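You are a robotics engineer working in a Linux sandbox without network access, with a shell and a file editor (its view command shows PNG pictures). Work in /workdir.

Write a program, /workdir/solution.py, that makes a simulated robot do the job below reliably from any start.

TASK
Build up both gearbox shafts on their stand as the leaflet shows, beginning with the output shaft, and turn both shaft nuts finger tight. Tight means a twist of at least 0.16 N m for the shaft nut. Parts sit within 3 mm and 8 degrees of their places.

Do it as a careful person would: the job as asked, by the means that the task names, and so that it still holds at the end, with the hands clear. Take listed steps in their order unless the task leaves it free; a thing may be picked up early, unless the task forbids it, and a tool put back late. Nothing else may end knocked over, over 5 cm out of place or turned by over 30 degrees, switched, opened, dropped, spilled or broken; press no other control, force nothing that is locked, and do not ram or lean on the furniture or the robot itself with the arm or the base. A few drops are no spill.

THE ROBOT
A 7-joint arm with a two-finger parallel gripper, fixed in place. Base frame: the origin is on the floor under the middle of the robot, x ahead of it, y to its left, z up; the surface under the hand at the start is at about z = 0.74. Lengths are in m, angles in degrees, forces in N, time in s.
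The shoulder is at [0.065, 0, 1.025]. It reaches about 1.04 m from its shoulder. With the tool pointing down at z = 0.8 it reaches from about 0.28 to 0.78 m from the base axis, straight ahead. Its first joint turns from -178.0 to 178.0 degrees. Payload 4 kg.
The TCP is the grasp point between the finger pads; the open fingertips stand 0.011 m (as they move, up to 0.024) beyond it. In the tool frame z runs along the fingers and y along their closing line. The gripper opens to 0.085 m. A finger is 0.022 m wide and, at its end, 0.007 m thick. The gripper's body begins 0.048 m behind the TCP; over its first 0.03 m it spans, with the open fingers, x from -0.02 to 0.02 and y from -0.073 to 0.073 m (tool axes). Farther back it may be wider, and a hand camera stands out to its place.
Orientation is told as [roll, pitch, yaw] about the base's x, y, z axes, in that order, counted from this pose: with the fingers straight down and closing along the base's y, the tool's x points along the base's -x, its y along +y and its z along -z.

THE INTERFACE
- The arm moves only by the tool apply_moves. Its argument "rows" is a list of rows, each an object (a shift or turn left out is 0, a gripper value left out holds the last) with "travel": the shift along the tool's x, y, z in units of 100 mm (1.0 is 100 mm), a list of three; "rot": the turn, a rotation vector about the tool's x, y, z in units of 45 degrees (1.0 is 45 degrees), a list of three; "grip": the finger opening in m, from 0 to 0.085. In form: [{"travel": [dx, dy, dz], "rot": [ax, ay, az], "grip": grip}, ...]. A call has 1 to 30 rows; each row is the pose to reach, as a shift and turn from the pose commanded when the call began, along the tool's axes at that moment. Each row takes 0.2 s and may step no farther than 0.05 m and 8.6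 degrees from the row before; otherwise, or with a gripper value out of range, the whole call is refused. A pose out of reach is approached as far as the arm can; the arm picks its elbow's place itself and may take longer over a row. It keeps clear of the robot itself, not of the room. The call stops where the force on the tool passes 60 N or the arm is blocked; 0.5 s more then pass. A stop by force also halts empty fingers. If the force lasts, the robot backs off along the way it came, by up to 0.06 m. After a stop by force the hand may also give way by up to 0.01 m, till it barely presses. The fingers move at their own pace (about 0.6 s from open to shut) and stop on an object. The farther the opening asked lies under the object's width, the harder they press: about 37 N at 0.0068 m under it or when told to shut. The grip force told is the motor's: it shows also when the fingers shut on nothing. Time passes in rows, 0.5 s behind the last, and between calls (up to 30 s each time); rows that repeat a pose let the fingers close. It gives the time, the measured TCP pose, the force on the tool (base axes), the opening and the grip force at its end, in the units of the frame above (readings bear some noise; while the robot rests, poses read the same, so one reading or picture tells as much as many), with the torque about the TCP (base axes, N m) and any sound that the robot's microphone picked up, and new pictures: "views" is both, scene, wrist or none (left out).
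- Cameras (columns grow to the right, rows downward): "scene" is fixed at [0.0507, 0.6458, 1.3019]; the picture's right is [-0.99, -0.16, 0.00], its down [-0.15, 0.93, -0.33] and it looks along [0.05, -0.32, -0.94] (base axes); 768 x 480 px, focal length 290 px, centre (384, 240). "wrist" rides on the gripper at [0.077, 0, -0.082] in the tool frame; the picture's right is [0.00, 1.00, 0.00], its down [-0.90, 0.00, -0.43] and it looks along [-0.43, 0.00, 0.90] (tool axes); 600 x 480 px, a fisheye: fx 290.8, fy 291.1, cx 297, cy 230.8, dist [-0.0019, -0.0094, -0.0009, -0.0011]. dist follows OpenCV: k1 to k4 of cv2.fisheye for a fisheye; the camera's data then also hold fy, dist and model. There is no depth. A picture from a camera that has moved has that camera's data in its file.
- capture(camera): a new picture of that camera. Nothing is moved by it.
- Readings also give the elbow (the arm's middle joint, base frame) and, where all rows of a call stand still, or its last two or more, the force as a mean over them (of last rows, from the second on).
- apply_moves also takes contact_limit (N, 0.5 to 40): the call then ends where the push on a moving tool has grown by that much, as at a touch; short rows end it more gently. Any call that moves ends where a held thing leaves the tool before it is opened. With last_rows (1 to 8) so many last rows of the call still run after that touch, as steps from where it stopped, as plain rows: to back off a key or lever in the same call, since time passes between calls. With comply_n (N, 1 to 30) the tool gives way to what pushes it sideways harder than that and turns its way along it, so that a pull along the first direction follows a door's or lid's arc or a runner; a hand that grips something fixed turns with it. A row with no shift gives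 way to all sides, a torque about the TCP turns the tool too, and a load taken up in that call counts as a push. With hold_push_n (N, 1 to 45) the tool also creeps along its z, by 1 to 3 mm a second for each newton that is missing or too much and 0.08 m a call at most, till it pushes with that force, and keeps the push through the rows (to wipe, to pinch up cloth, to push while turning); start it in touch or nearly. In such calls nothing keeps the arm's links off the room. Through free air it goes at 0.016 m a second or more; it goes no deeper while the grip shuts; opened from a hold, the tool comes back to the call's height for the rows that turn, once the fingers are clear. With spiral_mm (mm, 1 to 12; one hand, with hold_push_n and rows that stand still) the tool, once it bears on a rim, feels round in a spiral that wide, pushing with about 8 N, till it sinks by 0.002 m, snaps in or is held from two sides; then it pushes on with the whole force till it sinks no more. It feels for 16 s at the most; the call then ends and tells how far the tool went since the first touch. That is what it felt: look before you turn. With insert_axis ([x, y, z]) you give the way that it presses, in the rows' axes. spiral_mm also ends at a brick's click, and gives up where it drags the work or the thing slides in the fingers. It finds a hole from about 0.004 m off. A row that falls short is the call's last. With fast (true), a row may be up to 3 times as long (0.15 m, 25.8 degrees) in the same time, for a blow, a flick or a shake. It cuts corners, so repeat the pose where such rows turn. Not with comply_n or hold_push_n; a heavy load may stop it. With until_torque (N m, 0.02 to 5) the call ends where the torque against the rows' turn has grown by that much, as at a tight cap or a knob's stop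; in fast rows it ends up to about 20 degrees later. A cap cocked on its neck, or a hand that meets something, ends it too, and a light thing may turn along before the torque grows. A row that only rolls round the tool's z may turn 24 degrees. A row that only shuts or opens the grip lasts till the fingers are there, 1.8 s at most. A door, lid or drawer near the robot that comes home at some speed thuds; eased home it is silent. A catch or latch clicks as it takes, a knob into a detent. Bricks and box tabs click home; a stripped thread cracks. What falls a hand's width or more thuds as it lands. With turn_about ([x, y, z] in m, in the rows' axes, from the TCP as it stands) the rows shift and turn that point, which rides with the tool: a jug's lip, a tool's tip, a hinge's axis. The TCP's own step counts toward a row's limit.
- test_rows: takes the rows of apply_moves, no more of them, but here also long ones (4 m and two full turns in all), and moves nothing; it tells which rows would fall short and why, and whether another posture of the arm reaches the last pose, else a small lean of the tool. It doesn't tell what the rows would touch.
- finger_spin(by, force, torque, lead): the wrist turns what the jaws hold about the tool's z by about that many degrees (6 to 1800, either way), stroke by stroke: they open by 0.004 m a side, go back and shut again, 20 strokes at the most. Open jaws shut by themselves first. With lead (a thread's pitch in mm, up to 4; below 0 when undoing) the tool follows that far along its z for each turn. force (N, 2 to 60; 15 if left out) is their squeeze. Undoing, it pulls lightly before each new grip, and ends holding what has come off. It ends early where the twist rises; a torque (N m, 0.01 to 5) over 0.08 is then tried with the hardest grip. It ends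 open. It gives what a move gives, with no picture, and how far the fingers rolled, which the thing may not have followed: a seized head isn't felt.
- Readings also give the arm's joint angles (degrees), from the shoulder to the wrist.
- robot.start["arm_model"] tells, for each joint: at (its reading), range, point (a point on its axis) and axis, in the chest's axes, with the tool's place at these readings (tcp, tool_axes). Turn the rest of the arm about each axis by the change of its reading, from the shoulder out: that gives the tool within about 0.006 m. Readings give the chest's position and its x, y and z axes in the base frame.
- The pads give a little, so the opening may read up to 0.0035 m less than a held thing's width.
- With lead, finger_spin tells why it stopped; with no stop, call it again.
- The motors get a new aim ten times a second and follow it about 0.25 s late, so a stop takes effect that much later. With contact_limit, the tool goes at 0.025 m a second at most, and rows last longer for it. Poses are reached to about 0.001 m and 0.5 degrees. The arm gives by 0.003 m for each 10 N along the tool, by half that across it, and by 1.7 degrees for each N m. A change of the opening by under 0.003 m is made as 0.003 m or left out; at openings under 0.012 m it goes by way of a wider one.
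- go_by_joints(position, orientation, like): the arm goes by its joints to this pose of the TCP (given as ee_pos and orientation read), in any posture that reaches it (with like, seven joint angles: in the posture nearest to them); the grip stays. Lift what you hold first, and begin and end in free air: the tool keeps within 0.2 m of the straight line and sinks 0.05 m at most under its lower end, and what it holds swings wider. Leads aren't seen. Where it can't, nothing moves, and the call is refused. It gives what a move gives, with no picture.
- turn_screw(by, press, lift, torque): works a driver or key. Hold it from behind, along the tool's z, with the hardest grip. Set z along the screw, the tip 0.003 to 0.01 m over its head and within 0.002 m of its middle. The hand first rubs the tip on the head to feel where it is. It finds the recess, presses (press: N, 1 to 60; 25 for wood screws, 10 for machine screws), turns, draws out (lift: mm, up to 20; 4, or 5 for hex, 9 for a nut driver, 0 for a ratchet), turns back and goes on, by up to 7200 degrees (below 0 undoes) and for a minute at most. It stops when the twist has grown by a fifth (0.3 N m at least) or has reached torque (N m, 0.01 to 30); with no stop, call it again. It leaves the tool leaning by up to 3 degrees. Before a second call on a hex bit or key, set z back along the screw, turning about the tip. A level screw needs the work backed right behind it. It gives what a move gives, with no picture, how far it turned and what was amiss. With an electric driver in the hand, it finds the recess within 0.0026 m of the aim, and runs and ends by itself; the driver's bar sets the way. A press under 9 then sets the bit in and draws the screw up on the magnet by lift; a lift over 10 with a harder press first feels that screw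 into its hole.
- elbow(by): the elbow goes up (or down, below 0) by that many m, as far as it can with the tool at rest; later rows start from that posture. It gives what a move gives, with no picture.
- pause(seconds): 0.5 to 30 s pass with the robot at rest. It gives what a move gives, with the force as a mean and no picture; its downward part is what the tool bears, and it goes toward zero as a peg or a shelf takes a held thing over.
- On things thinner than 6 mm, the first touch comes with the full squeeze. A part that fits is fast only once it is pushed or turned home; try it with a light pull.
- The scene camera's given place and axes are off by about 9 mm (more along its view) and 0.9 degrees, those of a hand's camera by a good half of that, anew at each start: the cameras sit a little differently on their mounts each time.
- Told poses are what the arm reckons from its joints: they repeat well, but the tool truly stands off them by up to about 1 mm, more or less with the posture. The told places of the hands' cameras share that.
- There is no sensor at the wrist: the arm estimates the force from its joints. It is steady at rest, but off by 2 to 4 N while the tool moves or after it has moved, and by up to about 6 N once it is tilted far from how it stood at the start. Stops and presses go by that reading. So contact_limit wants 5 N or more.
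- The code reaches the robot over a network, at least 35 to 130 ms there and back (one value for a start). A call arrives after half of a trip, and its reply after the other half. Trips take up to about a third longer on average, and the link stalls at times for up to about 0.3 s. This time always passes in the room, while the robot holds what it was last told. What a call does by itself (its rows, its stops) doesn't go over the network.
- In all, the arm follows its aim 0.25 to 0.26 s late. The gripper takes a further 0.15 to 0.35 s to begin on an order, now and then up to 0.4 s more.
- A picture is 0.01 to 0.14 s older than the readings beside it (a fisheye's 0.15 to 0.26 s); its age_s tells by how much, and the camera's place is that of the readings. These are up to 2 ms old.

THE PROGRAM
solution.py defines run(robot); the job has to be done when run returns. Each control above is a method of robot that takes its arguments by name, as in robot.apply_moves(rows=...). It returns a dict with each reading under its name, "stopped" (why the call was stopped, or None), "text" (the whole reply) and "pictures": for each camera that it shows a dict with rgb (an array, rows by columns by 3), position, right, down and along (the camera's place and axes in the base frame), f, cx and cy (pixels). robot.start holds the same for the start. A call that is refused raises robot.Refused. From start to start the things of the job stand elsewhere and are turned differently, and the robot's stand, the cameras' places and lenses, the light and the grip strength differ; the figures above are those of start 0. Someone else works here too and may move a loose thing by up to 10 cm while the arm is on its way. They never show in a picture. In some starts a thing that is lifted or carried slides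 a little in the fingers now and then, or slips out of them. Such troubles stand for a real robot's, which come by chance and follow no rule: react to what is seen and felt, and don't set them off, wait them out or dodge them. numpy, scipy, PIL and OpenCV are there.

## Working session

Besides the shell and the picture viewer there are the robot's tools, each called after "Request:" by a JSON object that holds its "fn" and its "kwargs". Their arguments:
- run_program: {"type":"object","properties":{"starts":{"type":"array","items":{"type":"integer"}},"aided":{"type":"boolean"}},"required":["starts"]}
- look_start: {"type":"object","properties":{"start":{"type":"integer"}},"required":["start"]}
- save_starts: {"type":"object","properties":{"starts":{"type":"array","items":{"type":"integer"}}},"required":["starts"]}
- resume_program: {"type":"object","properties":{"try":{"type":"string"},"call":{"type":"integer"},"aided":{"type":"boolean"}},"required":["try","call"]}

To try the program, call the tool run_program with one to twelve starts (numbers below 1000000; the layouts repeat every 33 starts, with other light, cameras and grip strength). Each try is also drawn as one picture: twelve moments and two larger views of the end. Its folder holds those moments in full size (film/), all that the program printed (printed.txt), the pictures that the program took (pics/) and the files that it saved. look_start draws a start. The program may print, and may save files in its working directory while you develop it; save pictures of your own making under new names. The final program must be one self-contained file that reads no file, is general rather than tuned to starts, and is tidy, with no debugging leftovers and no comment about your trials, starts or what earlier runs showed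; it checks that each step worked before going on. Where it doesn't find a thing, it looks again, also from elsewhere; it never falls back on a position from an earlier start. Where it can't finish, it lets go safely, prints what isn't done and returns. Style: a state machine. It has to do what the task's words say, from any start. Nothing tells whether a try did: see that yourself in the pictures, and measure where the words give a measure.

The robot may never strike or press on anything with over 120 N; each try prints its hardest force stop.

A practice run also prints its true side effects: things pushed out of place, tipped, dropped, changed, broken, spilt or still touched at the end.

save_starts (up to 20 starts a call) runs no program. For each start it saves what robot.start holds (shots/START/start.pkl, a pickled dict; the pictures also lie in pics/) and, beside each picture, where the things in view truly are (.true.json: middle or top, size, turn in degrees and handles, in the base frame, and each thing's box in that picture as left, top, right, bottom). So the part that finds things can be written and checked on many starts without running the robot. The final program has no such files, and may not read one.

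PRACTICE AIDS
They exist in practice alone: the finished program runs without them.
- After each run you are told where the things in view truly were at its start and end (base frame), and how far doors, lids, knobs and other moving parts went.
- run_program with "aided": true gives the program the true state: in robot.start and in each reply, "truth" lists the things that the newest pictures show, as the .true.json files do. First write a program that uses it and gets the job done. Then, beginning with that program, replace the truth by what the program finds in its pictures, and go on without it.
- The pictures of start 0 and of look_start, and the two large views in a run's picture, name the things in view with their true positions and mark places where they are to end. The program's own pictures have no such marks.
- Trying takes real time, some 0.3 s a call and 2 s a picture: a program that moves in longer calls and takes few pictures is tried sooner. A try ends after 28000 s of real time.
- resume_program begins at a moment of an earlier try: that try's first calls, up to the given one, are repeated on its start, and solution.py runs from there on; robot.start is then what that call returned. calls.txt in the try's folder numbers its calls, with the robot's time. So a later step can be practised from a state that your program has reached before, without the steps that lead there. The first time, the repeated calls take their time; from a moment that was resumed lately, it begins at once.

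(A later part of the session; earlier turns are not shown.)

View /workdir/pics/sheet0.png

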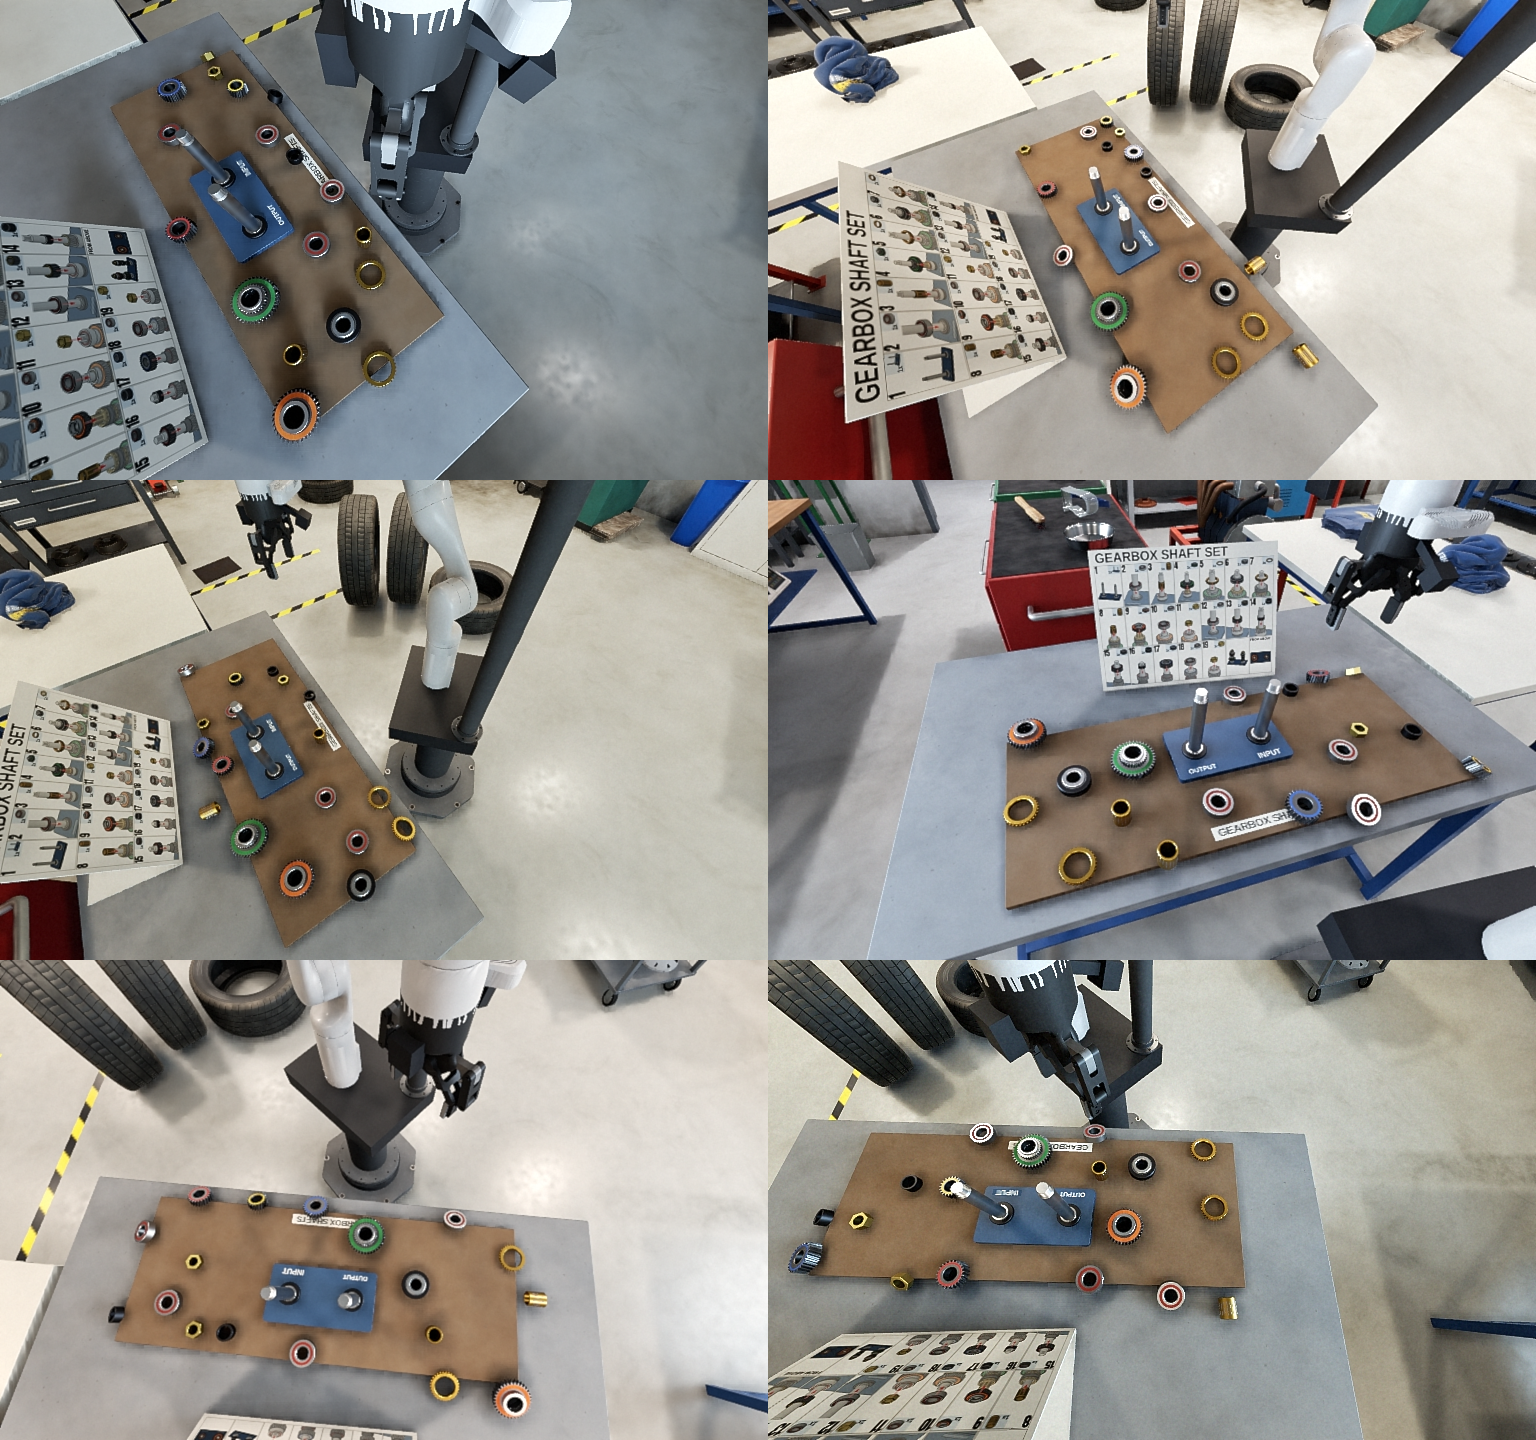

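View /workdir/pics/sheet6.png

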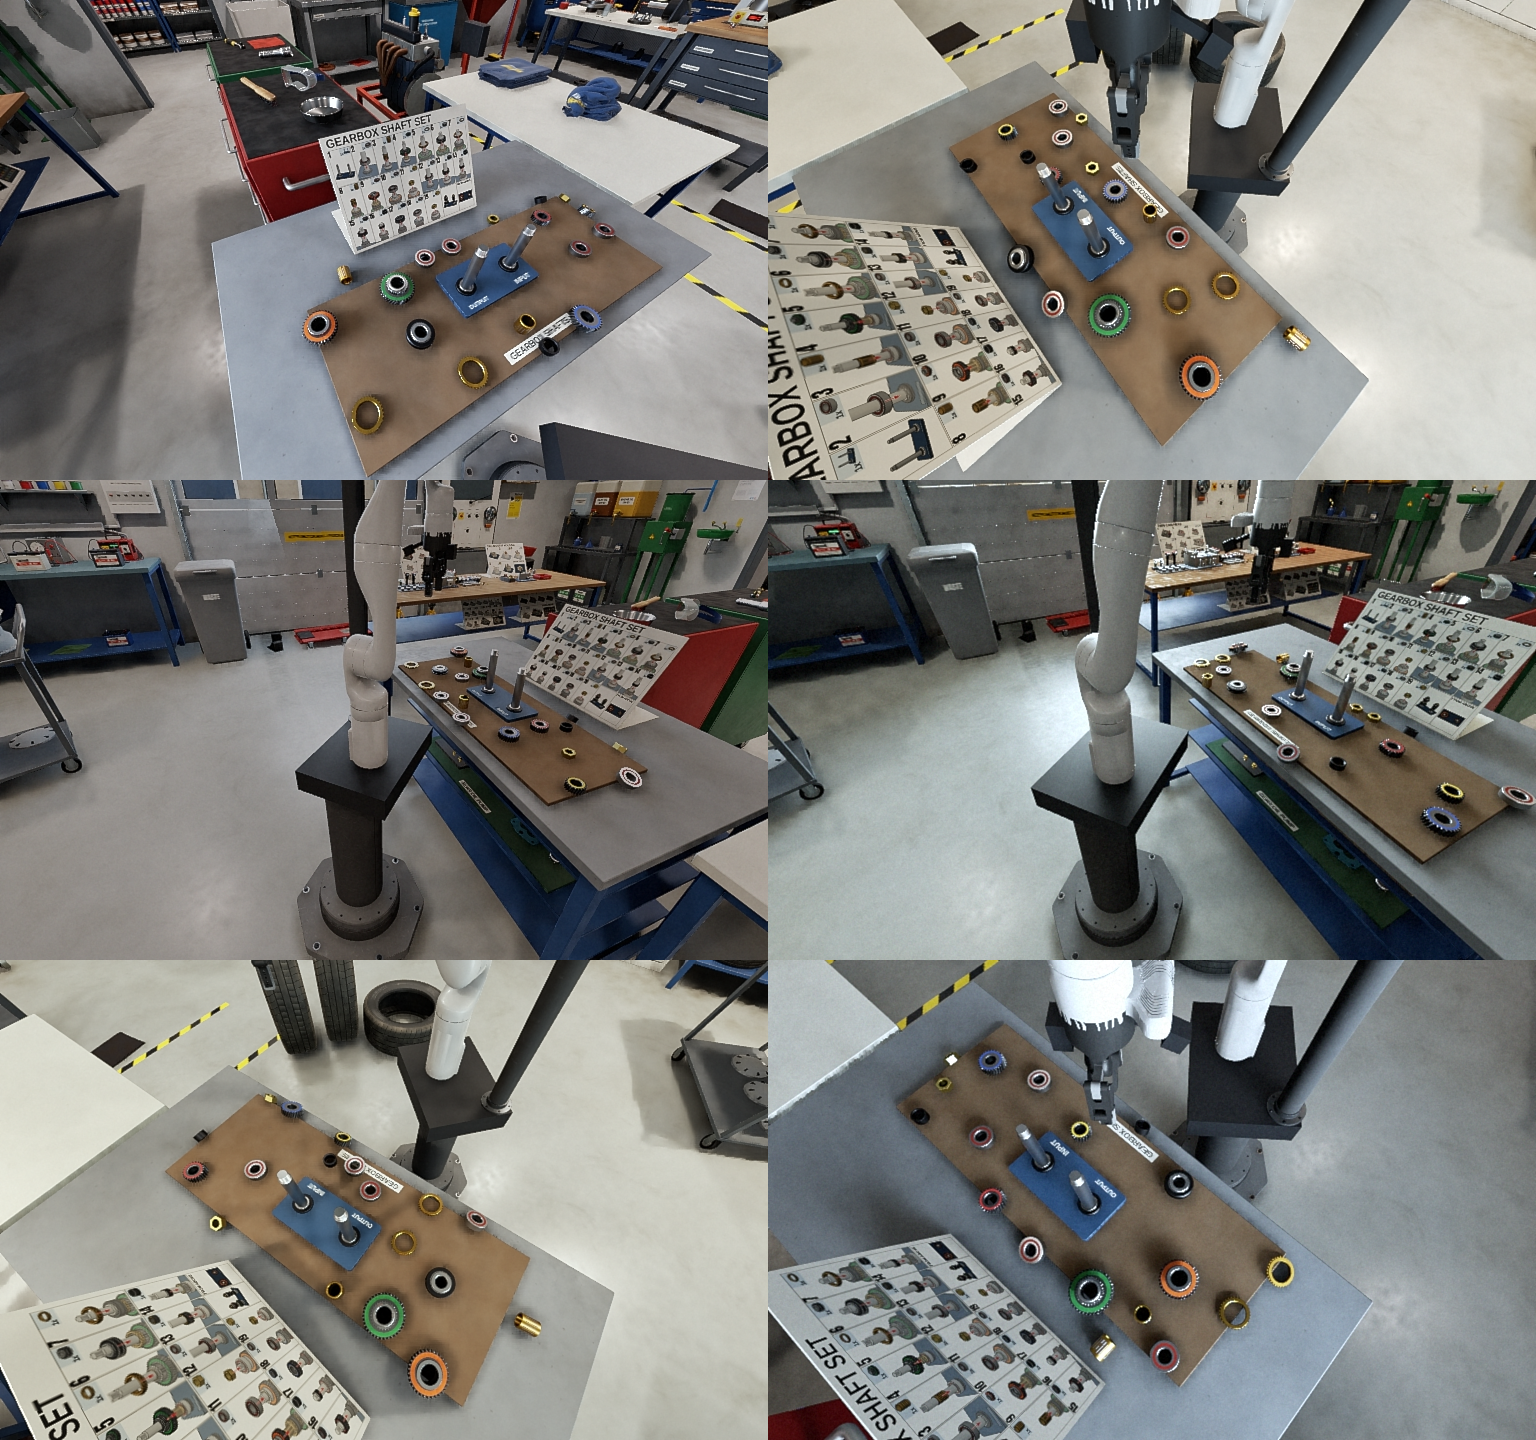

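```bash
cd /workdir; python3 -c "
import json,numpy as np
c=json.load(open('shots/0/pics/000_scene.json'))
def hit(u,v,z):
    d=np.array(c['along'])+np.array(c['right'])*(u-c['cx'])/c['f']+np.array(c['down'])*(v-c['cy'])/c['f']
    p=np.array(c['position']); return p+d*(z-p[2])/d[2]
print(hit(148,228,.74),hit(207,443,.74))
print('board',hit(110,101,.752),hit(228,53,.752),hit(443,315,.752),hit(302,441,.752))
print('stand',hit(189,173,.764),hit(245,152,.764),hit(294,231,.764),hit(234,261,.764))
print('shafts',hit(226,177,.77),hit(254,225,.77))
print('table',hit(220,12,.74),hit(529,389,.74))
"

```

```text
[0.57015324 0.50395449 0.74      ] [0.31450682 0.84951668 0.74      ]
board [0.78665963 0.2106293  0.752     ] [0.55792312 0.01535038 0.752     ] [-0.04983451  0.58539677  0.752     ] [0.15791404 0.81862789 0.752     ]
stand [0.51423948 0.37714312 0.764     ] [0.41261371 0.30751357 0.764     ] [0.25902069 0.47103205 0.764     ] [0.35684386 0.54864462 0.764     ]
shafts [0.42873073 0.37728019 0.77      ] [0.33806172 0.47293589 0.77      ]
table [ 0.6430718  -0.14608337  0.74      ] [-0.21118649  0.68573935  0.74      ]
```

```bash
mkdir -p /workdir/dev; cd /workdir; cat > dev/xlib.py <<'E'
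import numpy as np, json, os, time
from scipy.spatial.transform import Rotation as Rot
R0 = np.diag([-1.0, 1.0, -1.0])
def R_of(o): return Rot.from_euler('xyz', o, degrees=True).as_matrix() @ R0
def o_of(R): return Rot.from_matrix(R @ R0).as_euler('xyz', degrees=True)
def Rz(a): return Rot.from_euler('z', a, degrees=True).as_matrix()
def Ry(a): return Rot.from_euler('y', a, degrees=True).as_matrix()
def Rx(a): return Rot.from_euler('x', a, degrees=True).as_matrix()
def down(yaw, tilt=0): return Rz(yaw) @ Ry(-tilt) @ R0
class Arm:
    def __init__(s, robot):
        s.r = robot; s.take(robot.start); s.g = s.last['grip_width']; s.g=min(s.g,0.085)
    def take(s, d):
        s.last = d; s.p = np.array(d['ee_pos']); s.R = R_of(d['orientation']); return d
    def rows_to(s, p, R, step=0.04, astep=7.5, n=None, grip=None):
        dp = s.R.T @ (np.array(p) - s.p); rv = Rot.from_matrix(s.R.T @ R).as_rotvec(degrees=True)
        n = n or max(1, int(np.ceil(max(np.linalg.norm(dp)/step, np.linalg.norm(rv)/astep))))
        rows=[]
        for i in range(1, n+1):
            row={'travel': (dp*i/n*10).tolist(), 'rot': (rv*i/n/45).tolist()}
            if grip is not None: row['grip']=grip
            rows.append(row)
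        return rows
    def move(s, p, R=None, step=0.04, astep=7.5, grip=None, **kw):
        R = s.R if R is None else R
        while True:
            rows = s.rows_to(p, R, step, astep, grip=grip)
            d = s.take(s.r.apply_moves(rows=rows[:30], **kw))
            if len(rows) <= 30 or d['stopped']: return d
    def grip(s, g, n=1):
        return s.take(s.r.apply_moves(rows=[{'grip': g}]*n))
    def cap(s, cam='wrist'):
        return s.r.capture(camera=cam)
E
cat > dev/t1.py <<'E'
def run(robot):
    a = Arm(robot)
    print(os.getcwd(), os.listdir('.'))
    print({k:v for k,v in robot.start.items() if k not in ('pictures','arm_model')})
    n = np.array([0.80,0.59,0]); t=np.array([-0.59,0.80,0]); c=np.array([0.44,0.68,0])
    for (s,back,z,tilt) in [(0,0.13,1.05,30),(0.13,0.06,0.98,30),(0,0.06,0.98,30),(-0.13,0.06,0.98,30),(-0.13,0.07,0.89,30),(0,0.07,0.89,30),(0.13,0.07,0.89,30)]:
        p=c+t*s-n*back+[0,0,z]
        d=a.move(p,down(36,tilt),views='wrist',grip=0.085)
        print(d['text'])
    d=a.cap('scene'); print(d.keys(), d['text'])
E
cat dev/xlib.py dev/t1.py > solution.py
```

```text
(no output)
```

Request:
{"fn": "run_program", "kwargs": {"starts": [0], "aided": true}}

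```text
start 0: the program ran to its end; ended at 14 s after 8 calls; force stops 0; side effects: none; picture: runs/004_start0/film.png
truly, at the start (base frame, m): ball bearing middle [0.198, 0.357, 0.759], turned -15.0 degrees; needle bush middle [0.115, 0.451, 0.77], turned 41.0 degrees; green ringed gear middle [0.287, 0.596, 0.77], turned -44.0 degrees; baulk ring middle [0.05, 0.674, 0.756], turned 73.0 degrees; synchro hub middle [0.122, 0.615, 0.764], turned 20.0 degrees; baulk ring middle [0.091, 0.518, 0.756], turned -58.0 degrees; needle bush middle [0.191, 0.673, 0.77], turned -49.0 degrees; orange ringed gear middle [0.167, 0.758, 0.77], turned -149.0 degrees; ball bearing middle [0.204, 0.476, 0.759], turned -27.0 degrees; ball bearing middle [0.371, 0.241, 0.759], turned 41.0 degrees; yellow ringed pinion middle [0.483, 0.118, 0.761], turned -41.0 degrees; spacer sleeve middle [0.39, 0.123, 0.756], turned 87.0 degrees; red ringed pinion middle [0.473, 0.486, 0.761], turned 154.0 degrees; spacer sleeve middle [0.298, 0.284, 0.76], turned 99.0 degrees; blue ringed pinion middle [0.634, 0.149, 0.761], turned -155.0 degrees; ball bearing middle [0.586, 0.271, 0.759], turned 72.0 degrees
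truly, at the end (base frame, m): ball bearing middle [0.198, 0.357, 0.759], turned -15.0 degrees; needle bush middle [0.115, 0.451, 0.77], turned 41.0 degrees; green ringed gear middle [0.287, 0.596, 0.77], turned -44.0 degrees; baulk ring middle [0.05, 0.674, 0.756], turned 73.0 degrees; synchro hub middle [0.122, 0.615, 0.764], turned 20.0 degrees; baulk ring middle [0.091, 0.518, 0.756], turned -58.0 degrees; needle bush middle [0.191, 0.673, 0.77], turned -49.0 degrees; orange ringed gear middle [0.167, 0.758, 0.77], turned -149.0 degrees; ball bearing middle [0.204, 0.476, 0.759], turned -27.0 degrees; ball bearing middle [0.371, 0.241, 0.759], turned 41.0 degrees; spacer sleeve middle [0.39, 0.123, 0.756], turned 87.0 degrees; red ringed pinion middle [0.473, 0.486, 0.761], turned 154.0 degrees; spacer sleeve middle [0.298, 0.284, 0.76], turned 99.0 degrees; gearbox shaft set leaflet middle [0.508, 0.716, 0.873], turned -52.0 degrees; shaft stand middle [0.379, 0.413, 0.832], turned -44.0 degrees; brown kit board middle [0.358, 0.391, 0.746], turned -44.0 degrees
[-0.1, 0.01, -0.03]
grip_width: 0.0851
grip_force: 0.0
joint angles: [79.2, 57.9, 1.7, 32.3, 19.9, 68.1, 133.5]
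elbow: [0.1319, 0.3489, 1.2481]
joints allow a turn about the tool's z of: [320.0, -40.0]
chest position: [0.0001, 0.0002, 1.0249]
chest axes: [[1.0, 0.0, 0.0], [0.0, 1.0, 0.0], [0.0, 0.0, 1.0]]
time_s: 6.0
ee_pos: [0.392, 0.6451, 0.9802]
orientation: [0.1, -29.9, 35.8]
contact_force: [-1.2, -0.1, 0.5]
moment: [-0.08, 0.01, -0.01]
grip_width: 0.0851
grip_force: 0.0
joint angles: [69.2, 43.3, -0.3, 61.9, 21.0, 51.0, 136.5]
elbow: [0.1671, 0.268, 1.331]
joints allow a turn about the tool's z of: [350.0, -50.0]
chest position: [0.0001, 0.0002, 1.0249]
chest axes: [[1.0, 0.0, 0.0], [0.0, 1.0, 0.0], [0.0, 0.0, 1.0]]
time_s: 7.6
ee_pos: [0.4691, 0.5396, 0.9801]
orientation: [0.1, -30.0, 35.8]
contact_force: [-0.9, 0.7, 0.8]
moment: [-0.32, 0.06, -0.16]
grip_width: 0.0851
grip_force: 0.1
joint angles: [56.2, 35.0, -2.4, 77.7, 18.7, 40.5, 146.6]
elbow: [0.1992, 0.1981, 1.3691]
joints allow a turn about the tool's z of: [360.0, -50.0]
chest position: [0.0001, 0.0002, 1.0249]
chest axes: [[1.0, -0.0001, 0.0], [0.0001, 1.0, 0.0], [0.0, 0.0, 1.0]]
time_s: 9.5
ee_pos: [0.4607, 0.5339, 0.89]
orientation: [-0.2, -30.2, 36.3]
contact_force: [-1.2, -0.1, -0.1]
moment: [-0.05, 0.16, -0.09]
grip_width: 0.0851
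grip_force: 0.0
joint angles: [59.5, 39.9, 2.4, 87.1, 21.4, 26.3, 141.3]
elbow: [0.202, 0.2297, 1.347]
joints allow a turn about the tool's z of: [360.0, -60.0]
chest position: [0.0001, 0.0002, 1.0249]
chest axes: [[1.0, 0.0, 0.0], [0.0, 1.0, 0.0], [0.0, 0.0, 1.0]]
time_s: 11.7
ee_pos: [0.3855, 0.6386, 0.89]
orientation: [0.1, -29.6, 36.1]
contact_force: [-2.0, 0.2, 0.7]
moment: [-0.15, -0.1, -0.16]
grip_width: 0.0851
grip_force: 0.1
joint angles: [72.3, 47.2, 5.2, 71.7, 19.8, 37.7, 133.2]
elbow: [0.159, 0.293, 1.3099]
joints allow a turn about the tool's z of: [360.0, -60.0]
chest position: [0.0001, 0.0002, 1.0249]
chest axes: [[1.0, 0.0, 0.0], [0.0, 1.0, 0.0], [0.0, 0.0, 1.0]]
time_s: 13.9
ee_pos: [0.3072, 0.7435, 0.892]
orientation: [0.0, -30.2, 36.0]
contact_force: [-0.3, -0.9, -0.7]
moment: [0.19, 0.05, 0.05]
grip_width: 0.0851
grip_force: 0.1
joint angles: [81.1, 58.8, 5.0, 46.6, 19.9, 53.8, 127.8]
elbow: [0.121, 0.355, 1.2422]
joints allow a turn about the tool's z of: [330.0, -50.0]
chest position: [0.0001, 0.0002, 1.0249]
chest axes: [[1.0, 0.0, 0.0], [0.0, 1.0, 0.0], [0.0, 0.0, 1.0]]
dict_keys(['stopped', 'text', 'taken', 'truth', 'pictures']) taken
```

```bash
cd /workdir; ls -R runs/004_start0; head -c 2500 runs/004_start0/printed.txt; cat runs/004_start0/calls.txt
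```

```text
runs/004_start0:
calls.txt
film
film.png
pics
printed.txt
solution.py

runs/004_start0/film:
00_0s.png
01_0s.png
02_6s.png
03_6s.png
04_6s.png
05_12s.png
06_12s.png
07_14s.png
08_14s.png
09_14s.png
10_14s.png
11_14s.png

runs/004_start0/pics:
000_scene.json
000_scene.png
000_wrist.json
000_wrist.png
001_wrist.json
001_wrist.png
002_wrist.json
002_wrist.png
003_wrist.json
003_wrist.png
005_wrist.json
005_wrist.png
006_wrist.json
006_wrist.png
007_wrist.json
007_wrist.png
009_wrist.json
009_wrist.png
010_scene.json
010_scene.png
/workdir/runs/004_start0 ['.link', 'solution.py', 'printed.txt', 'pics']
{'stopped': None, 'text': 'time_s: 0.0\nee_pos: [0.0643, 0.4555, 1.0524]\norientation: [0.0, 0.0, 0.0]\ncontact_force: [0.0, 0.0, 0.0]\nmoment: [0.0, 0.0, 0.0]\ngrip_width: 0.0851\ngrip_force: 0.1\njoint angles: [89.6, 20.3, 0.5, 80.2, -0.2, 79.4, 90.9]\nelbow: [0.0659, 0.1459, 1.419]\nchest position: [0.0001, 0.0002, 1.0249]\nchest axes: [[1.0, 0.0002, 0.0], [-0.0002, 1.0, 0.0], [0.0, 0.0, 1.0]]', 'time_s': 0.0, 'ee_pos': [0.0643, 0.4555, 1.0524], 'orientation': [0.0, 0.0, 0.0], 'contact_force': [0.0, 0.0, 0.0], 'moment': [0.0, 0.0, 0.0], 'grip_width': 0.0851, 'grip_force': 0.1, 'joint angles': [89.6, 20.3, 0.5, 80.2, -0.2, 79.4, 90.9], 'elbow': [0.0659, 0.1459, 1.419], 'chest position': [0.0001, 0.0002, 1.0249], 'chest axes': [[1.0, 0.0002, 0.0], [-0.0002, 1.0, 0.0], [0.0, 0.0, 1.0]], 'truth': [{'name': 'ball bearing', 'centre': [0.198, 0.357, 0.759], 'size': [0.052, 0.052, 0.015], 'yaw': -15.0, 'tilt': 0, 'foot_top_z': [0.752, 0.767]}, {'name': 'needle bush', 'centre': [0.115, 0.451, 0.77], 'size': [0.032, 0.032, 0.036], 'yaw': 41.0, 'tilt': 0, 'foot_top_z': [0.752, 0.788]}, {'name': 'green ringed gear', 'centre': [0.287, 0.596, 0.77], 'size': [0.084, 0.084, 0.036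], 'yaw': -44.0, 'tilt': 0, 'foot_top_z': [0.752, 0.788]}, {'name': 'baulk ring', 'centre': [0.05, 0.674, 0.756], 'size': [0.057, 0.057, 0.009], 'yaw': 73.0, 'tilt': 0, 'foot_top_z': [0.752, 0.761]}, {'name': 'synchro hub', 'centre': [0.122, 0.615, 0.764], 'size': [0.06, 0.06, 0.024], 'yaw': 20.0, 'tilt': 0, 'foot_top_z': [0.752, 0.776]}, {'name': 'baulk ring', 'centre': [0.091, 0.518, 0.756], 'size': [0.057, 0.057, 0.009], 'yaw': -58.0, 'tilt': 0, 'foot_top_z': [0.752, 0.761]}, {'name': 'needle bush', 'centre': [0.191, 0.673, 0.77], 'size': [0.032, 0.032, 0.036], 'yaw': -49.0, 'tilt': 0, 'foot_top_z': [0.752, 0.788]}, {'name': 'orange ringed gear', 'centre': [0.167, 0.758, 0.77], 'size': [0.074, 0.074, 0.036], 'yaw': -149.0, 'tilt': 0, 'foot_top_z': [0.752, 0.788]}, {'name': 'ball bearing', 'centre': [0.204, 0.476, 0.759], 'size': [0.052, 0.052, 0.015], 'yaw': -27.0, 'tilt': 0, 'foot_top_z': [0.752, 0.767]}, {'name': 'ball bearing', 'centre': [0.371, 0.241, 0.759], 'size': [0.052, 0.052, 0.015], 'yaw': 41.0, 'tilt': 0, 'foot_top_z': [0.752, 0.767]}, {'name': 'yellow ringed pinion', 'centre': [0.483, 0.118, 0.761], 'size': [0.045, 0.045, 0.018], 'yaw': -41.0, 'tilt': 0, 'foot_top_z': [0.752, 0.77]}, {'name': 'spacer sleeve1 2.2 s apply_moves
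2 3.8 s apply_moves
3 6.0 s apply_moves
4 7.6 s apply_moves
5 9.5 s apply_moves
6 11.7 s apply_moves
7 13.9 s apply_moves
8 14.0 s capture
```

View /workdir/runs/004_start0/film.png

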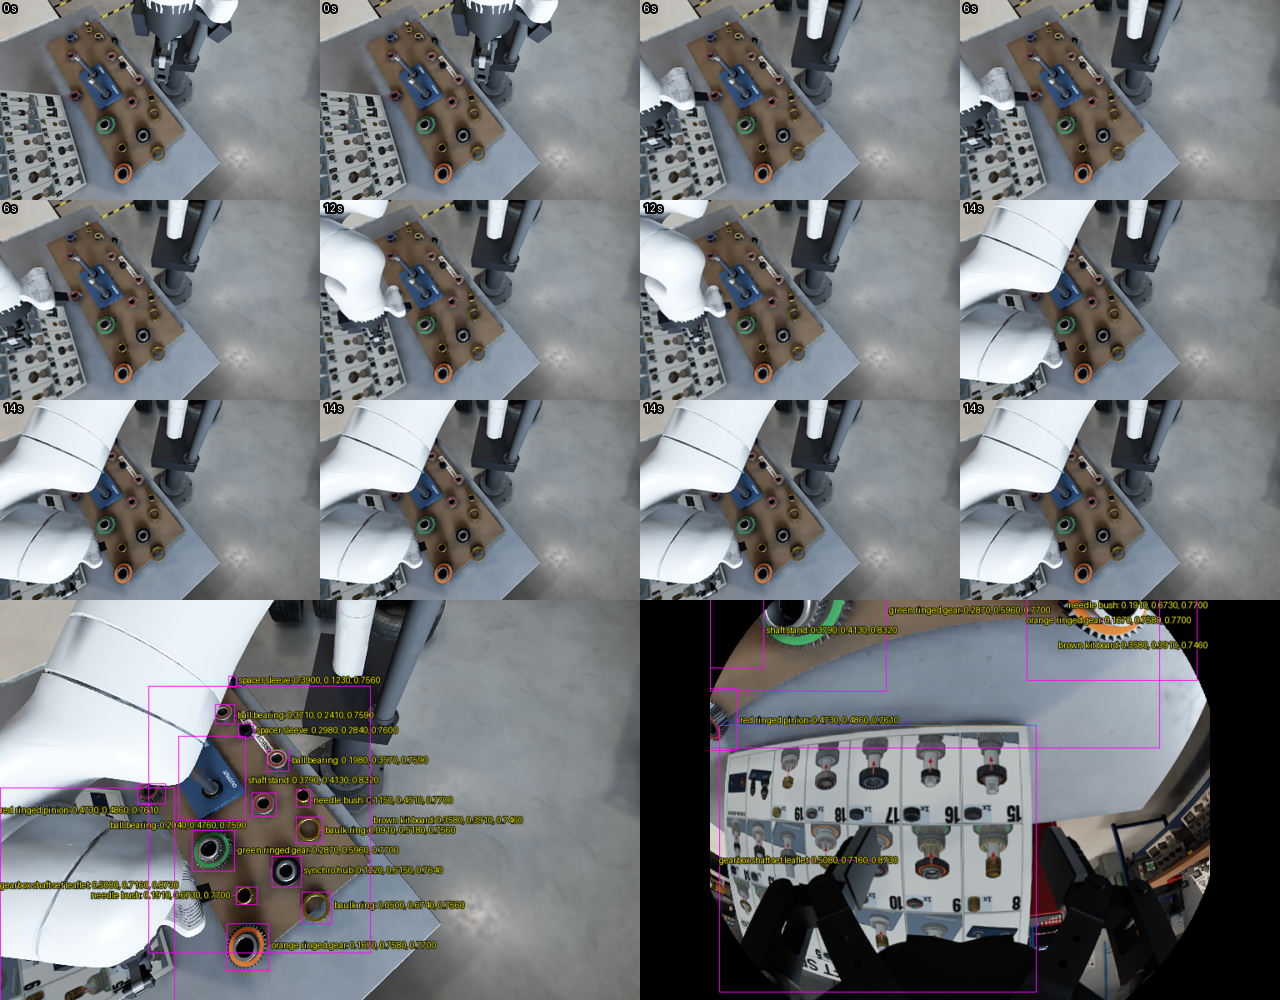

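```bash
cd /workdir; python3 -c "
import cv2,numpy as np
fs=['001','002','003','005','006','007']
ims=[cv2.rotate(cv2.imread(f'runs/004_start0/pics/{f}_wrist.png'),cv2.ROTATE_180) for f in fs]
cv2.imwrite('pics/leaf.png',np.vstack([np.hstack(ims[:3]),np.hstack(ims[3:])]))
"
```

```text
(no output)
```

View /workdir/pics/leaf.png

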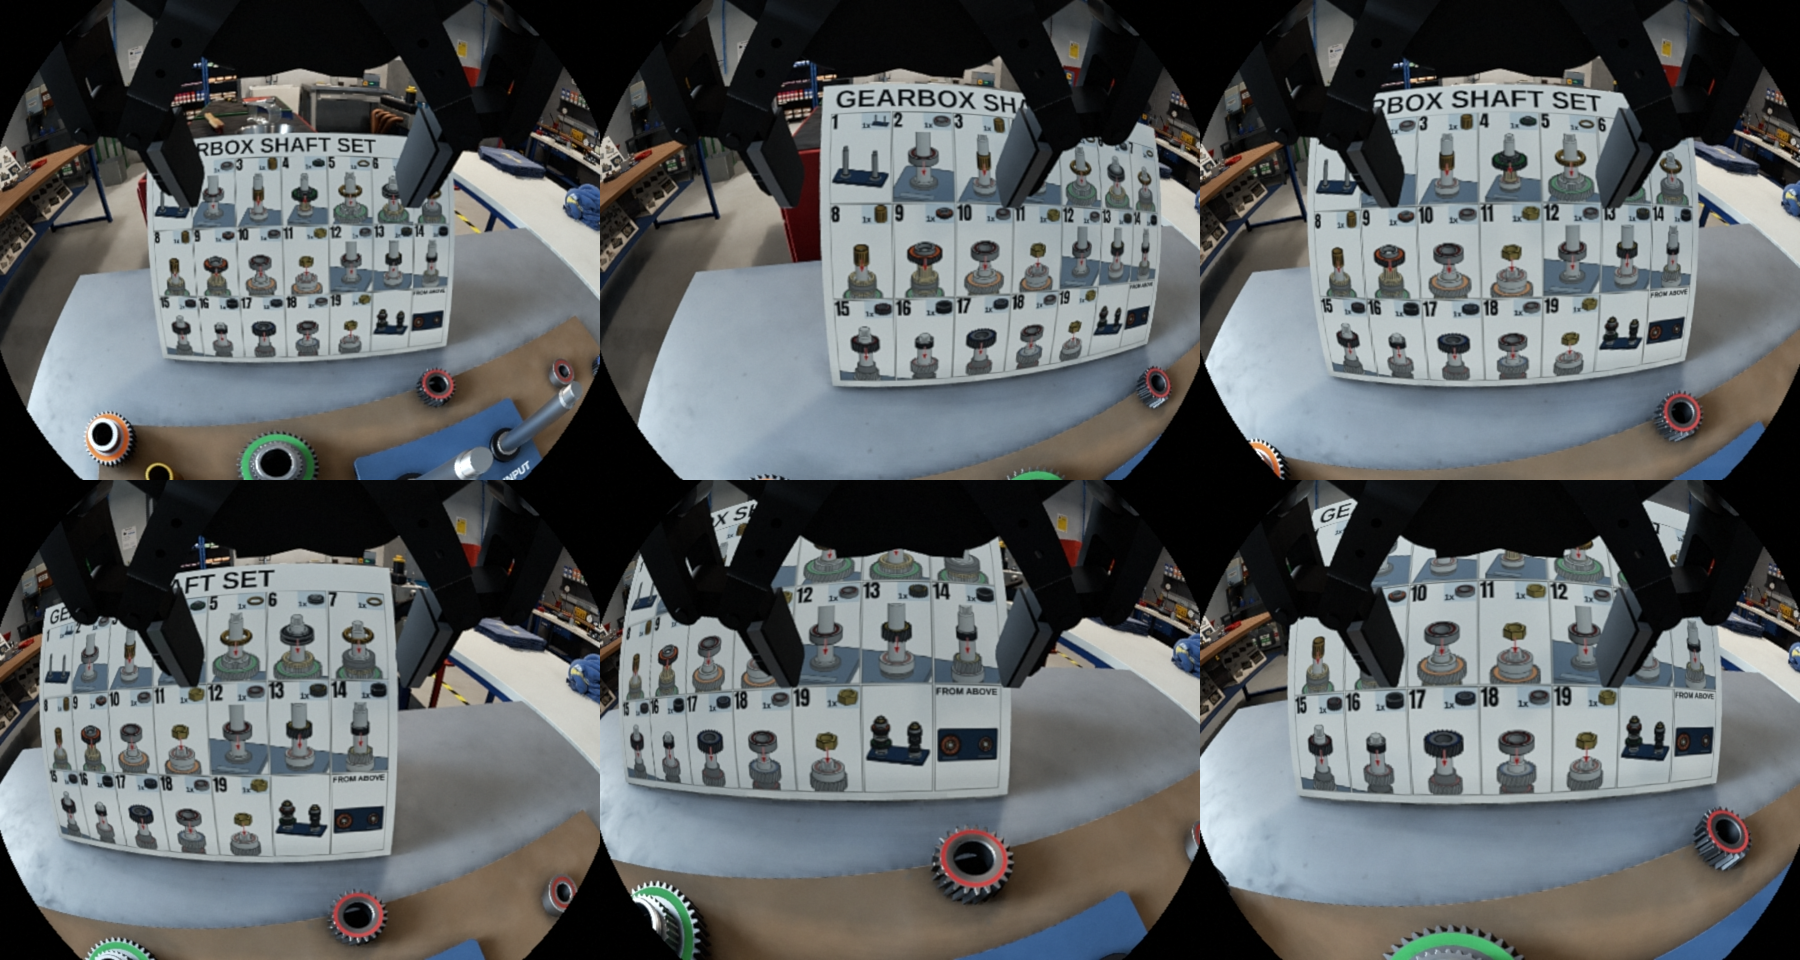

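```bash
cd /workdir; python3 - <<'E'
import json
S=set()
for s in range(33):
    T=json.load(open(f'shots/{s}/pics/000_scene.true.json'))['things']
    S.add(tuple((t['name'],tuple(t['size'])) for t in T))
for x in S: print(x,'\n')
E
cat > dev/cam.py <<'E'
import numpy as np, json, cv2
def load(path):
    c=json.load(open(path.replace('.png','.json'))); c['rgb']=cv2.imread(path)[:,:,::-1].copy()
    for k in ('position','right','down','along'): c[k]=np.array(c[k])
    return c
def proj(c,P):
    P=np.asarray(P,float); d=P-c['position']
    x=d@c['right']; y=d@c['down']; z=d@c['along']
    if 'dist' in c and c.get('model')=='fisheye':
        r=np.hypot(x,y)+1e-12; th=np.arctan2(r,z); k=c['dist']; t2=th*th
        td=th*(1+t2*(k[0]+t2*(k[1]+t2*(k[2]+t2*k[3]))))
        return np.stack([c['cx']+c['f']*td*x/r,c['cy']+c['fy']*td*y/r],-1)
    return np.stack([c['cx']+c['f']*x/z,c['cy']+c['f']*y/z],-1)
def ray(c,uv):
    uv=np.asarray(uv,float)
    x=(uv[...,0]-c['cx'])/c['f']; y=(uv[...,1]-c['cy'])/c.get('fy',c['f']); z=np.ones_like(x)
    if c.get('model')=='fisheye':
        td=np.hypot(x,y)+1e-12; th=td.copy(); k=c['dist']
        for _ in range(8):
            t2=th*th; th=td/(1+t2*(k[0]+t2*(k[1]+t2*(k[2]+t2*k[3]))))
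        x=x/td*np.sin(th); y=y/td*np.sin(th); z=np.cos(th)
    d=x[...,None]*c['right']+y[...,None]*c['down']+z[...,None]*c['along']
    return d/np.linalg.norm(d,axis=-1,keepdims=True)
def tri(obs):
    A=np.zeros((3,3));b=np.zeros(3)
    for c,uv in obs:
        d=ray(c,uv);M=np.eye(3)-np.outer(d,d);A+=M;b+=M@c['position']
    return np.linalg.solve(A,b)
E
python3 - <<'E'
import sys; sys.path.insert(0,'/workdir/dev')
from cam import *
fs=['001','002','003','005','006','007']
C=[load(f'/workdir/runs/004_start0/pics/{f}_wrist.png') for f in fs]
def o(i,u,v): return C[i],(599-(u-600*(i%3)),479-(v-480*(i//3)))
print('BL',tri([o(0,165,360),o(1,833,386),o(2,1333,378),o(3,60,842),o(5,1298,797)]))
print('BR',tri([o(0,447,346),o(1,1148,344),o(2,1686,361),o(3,391,856),o(4,1008,796),o(5,1717,783)]))
print('12',tri([o(0,335,231),o(2,1550,213),o(3,218,694),o(4,804,597),o(5,1559,593)]))
print('GEAR',tri([o(1,823,85),o(5,1318,503)]))
E
```

```text
(('ball bearing', (0.052, 0.052, 0.015)), ('needle bush', (0.032, 0.032, 0.036)), ('green ringed gear', (0.084, 0.084, 0.036)), ('baulk ring', (0.057, 0.057, 0.009)), ('synchro hub', (0.06, 0.06, 0.024)), ('baulk ring', (0.057, 0.057, 0.009)), ('needle bush', (0.032, 0.032, 0.036)), ('orange ringed gear', (0.074, 0.074, 0.036)), ('ball bearing', (0.052, 0.052, 0.015)), ('ball bearing', (0.052, 0.052, 0.015)), ('yellow ringed pinion', (0.045, 0.045, 0.018)), ('spacer sleeve', (0.034, 0.034, 0.016)), ('red ringed pinion', (0.052, 0.052, 0.018)), ('spacer sleeve', (0.034, 0.034, 0.016)), ('blue ringed pinion', (0.059, 0.059, 0.018)), ('ball bearing', (0.052, 0.052, 0.015))) 

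BL [0.30301008 0.82978058 0.73347185]
BR [0.56862985 0.49385753 0.73537235]
12 [0.52991195 0.68859656 0.88920262]
GEAR [0.42273839 0.91945555 1.00939068]
```

```bash
cd /workdir; cat > dev/t1.py <<'E'
def run(robot):
    a = Arm(robot)
    BL=np.array([0.303,0.830,0.735]);BR=np.array([0.5686,0.4939,0.735])
    t=(BR-BL)/np.linalg.norm(BR-BL); f=np.array([-t[1],t[0],0]); 
    up=f*np.sin(np.radians(28.6))+np.array([0,0,np.cos(np.radians(28.6))]); n=np.cross(t,up)
    print(n)
    yaw=np.degrees(np.arctan2(f[1],f[0]))
    a.move([0.35,0.6,1.05],down(yaw,36))
    for v,us in [(0.225,[0.15,0.26,0.37]),(0.135,[0.37,0.26,0.15,0.05]),(0.055,[0.05,0.15,0.26,0.36])]:
        for u in us:
            R=down(yaw,45 if v>0.1 else 30)
            camp=BL+t*u+up*v+n*(0.135 if v>0.1 else 0.15)
            p=camp-R@np.array([0.077,0,-0.082])
            d=a.move(p,R,views='wrist',grip=0.085)
            print(d['ee_pos'],d['stopped'])
    a.move(a.p+[0,0,0.2]-f*0.05,down(yaw,0))
    # stand from several sides
    for yaw,tilt in [(46,0),(46,40),(0,30),(90,30)]:
        R=down(yaw,tilt); al=R@np.array([-0.43,0,0.9])
        camp=np.array([0.379,0.413,0.85])-al*0.24
        d=a.move(camp-R@np.array([0.077,0,-0.082]),R,views='wrist'); print(d['ee_pos'],d['stopped'])
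        print([ (t['name'],t['centre'],t['size'],t) for t in d['truth'] if 'nut' in t['name'] or 'stand' in t['name'] or 'board' in t['name']])
E
cat dev/xlib.py dev/t1.py > solution.py
```

```text
(no output)
```

Request:
{"fn": "run_program", "kwargs": {"starts": [0], "aided": true}}

```text
start 0: the program ran to its end; ended at 36 s after 17 calls; force stops 0; side effects: none; picture: runs/005_start0/film.png
truly, at the start (base frame, m): ball bearing middle [0.198, 0.357, 0.759], turned -15.0 degrees; needle bush middle [0.115, 0.451, 0.77], turned 41.0 degrees; green ringed gear middle [0.287, 0.596, 0.77], turned -44.0 degrees; baulk ring middle [0.05, 0.674, 0.756], turned 73.0 degrees; synchro hub middle [0.122, 0.615, 0.764], turned 20.0 degrees; baulk ring middle [0.091, 0.518, 0.756], turned -58.0 degrees; needle bush middle [0.191, 0.673, 0.77], turned -49.0 degrees; orange ringed gear middle [0.167, 0.758, 0.77], turned -149.0 degrees; ball bearing middle [0.204, 0.476, 0.759], turned -27.0 degrees; ball bearing middle [0.371, 0.241, 0.759], turned 41.0 degrees; yellow ringed pinion middle [0.483, 0.118, 0.761], turned -41.0 degrees; spacer sleeve middle [0.39, 0.123, 0.756], turned 87.0 degrees; red ringed pinion middle [0.473, 0.486, 0.761], turned 154.0 degrees; spacer sleeve middle [0.298, 0.284, 0.76], turned 99.0 degrees; blue ringed pinion middle [0.634, 0.149, 0.761], turned -155.0 degrees; ball bearing middle [0.586, 0.271, 0.759], turned 72.0 degrees
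truly, at the end (base frame, m): ball bearing middle [0.198, 0.357, 0.759], turned -15.0 degrees; needle bush middle [0.115, 0.451, 0.77], turned 41.0 degrees; green ringed gear middle [0.287, 0.596, 0.77], turned -44.0 degrees; baulk ring middle [0.05, 0.674, 0.756], turned 73.0 degrees; synchro hub middle [0.122, 0.615, 0.764], turned 20.0 degrees; baulk ring middle [0.091, 0.518, 0.756], turned -58.0 degrees; needle bush middle [0.191, 0.673, 0.77], turned -49.0 degrees; orange ringed gear middle [0.167, 0.758, 0.77], turned -149.0 degrees; ball bearing middle [0.204, 0.476, 0.759], turned -27.0 degrees; ball bearing middle [0.371, 0.241, 0.759], turned 41.0 degrees; yellow ringed pinion middle [0.483, 0.118, 0.761], turned -41.0 degrees; spacer sleeve middle [0.39, 0.123, 0.756], turned 87.0 degrees; red ringed pinion middle [0.473, 0.486, 0.761], turned 154.0 degrees; spacer sleeve middle [0.298, 0.284, 0.76], turned 99.0 degrees; blue ringed pinion middle [0.634, 0.149, 0.761], turned -155.0 degrees; ball bearing middle [0.586, 0.271, 0.759], turned 72.0 degrees
[-0.68885656 -0.5443627   0.47869186]
[0.4766, 0.7751, 0.9933] None
[0.5428, 0.6898, 0.9926] None
[0.6129, 0.6025, 0.9948] None
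[0.5781, 0.5758, 0.9158] None
[0.5109, 0.6625, 0.9136] None
[0.4419, 0.7484, 0.9158] None
[0.3796, 0.8272, 0.9146] None
[0.3356, 0.7926, 0.8219] None
[0.3977, 0.7137, 0.8241] None
[0.4659, 0.6266, 0.8221] None
[0.5281, 0.5492, 0.8228] None
[0.361, 0.3935, 0.9846] None
[]
[0.3051, 0.3366, 0.9355] None
[]
[0.2908, 0.4124, 0.9528] None
[]
[0.3772, 0.325, 0.9528] None
[]
```

```bash
cd /workdir; ls runs/005_start0/pics | grep png | tr '\n' ' '; python3 - <<'E'
import sys,glob; sys.path.insert(0,'/workdir/dev')
from cam import *
fs=sorted(glob.glob('/workdir/runs/005_start0/pics/*_wrist.png'))[1:]
C=[load(f) for f in fs]
BL=np.array([0.303,0.830,0.735]);BR=np.array([0.5686,0.4939,0.735])
t=(BR-BL)/np.linalg.norm(BR-BL); f=np.array([-t[1],t[0],0]); 
up=f*np.sin(np.radians(28.6))+np.array([0,0,np.cos(np.radians(28.6))])
k=0;rows=[]
for v,us in [(0.225,[0.15,0.26,0.37]),(0.135,[0.37,0.26,0.15,0.05]),(0.055,[0.05,0.15,0.26,0.36])]:
    r=[]
    for u in us:
        U,V=np.meshgrid(u+np.linspace(-.062,.062,460),v+np.linspace(.052,-.06,415))
        uv=proj(C[k],BL+U[...,None]*t+V[...,None]*up).astype(np.float32)
        im=cv2.remap(C[k]['rgb'],uv[...,0],uv[...,1],cv2.INTER_CUBIC);k+=1
        r.append((u,(255*(im/200.).clip(0,1)**0.65).astype(np.uint8)))
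    r=[x[1] for x in sorted(r,key=lambda x:x[0])]
    while len(r)<4:r.insert(0,r[0]*0)
    rows.append(np.hstack(r))
cv2.imwrite('/workdir/pics/leaf.png',np.vstack(rows)[:,:,::-1])
ims=[cv2.resize(c['rgb'],None,fx=1.4,fy=1.4,interpolation=cv2.INTER_CUBIC) for c in C[11:]]
cv2.imwrite('/workdir/pics/stand.png',np.vstack([np.hstack(ims[:2]),np.hstack(ims[2:])])[:,:,::-1])
E
```

```text
000_scene.png 000_wrist.png 002_wrist.png 003_wrist.png 005_wrist.png 006_wrist.png 007_wrist.png 008_wrist.png 010_wrist.png 011_wrist.png 012_wrist.png 013_wrist.png 015_wrist.png 017_wrist.png 019_wrist.png 020_wrist.png 022_wrist.png 
```

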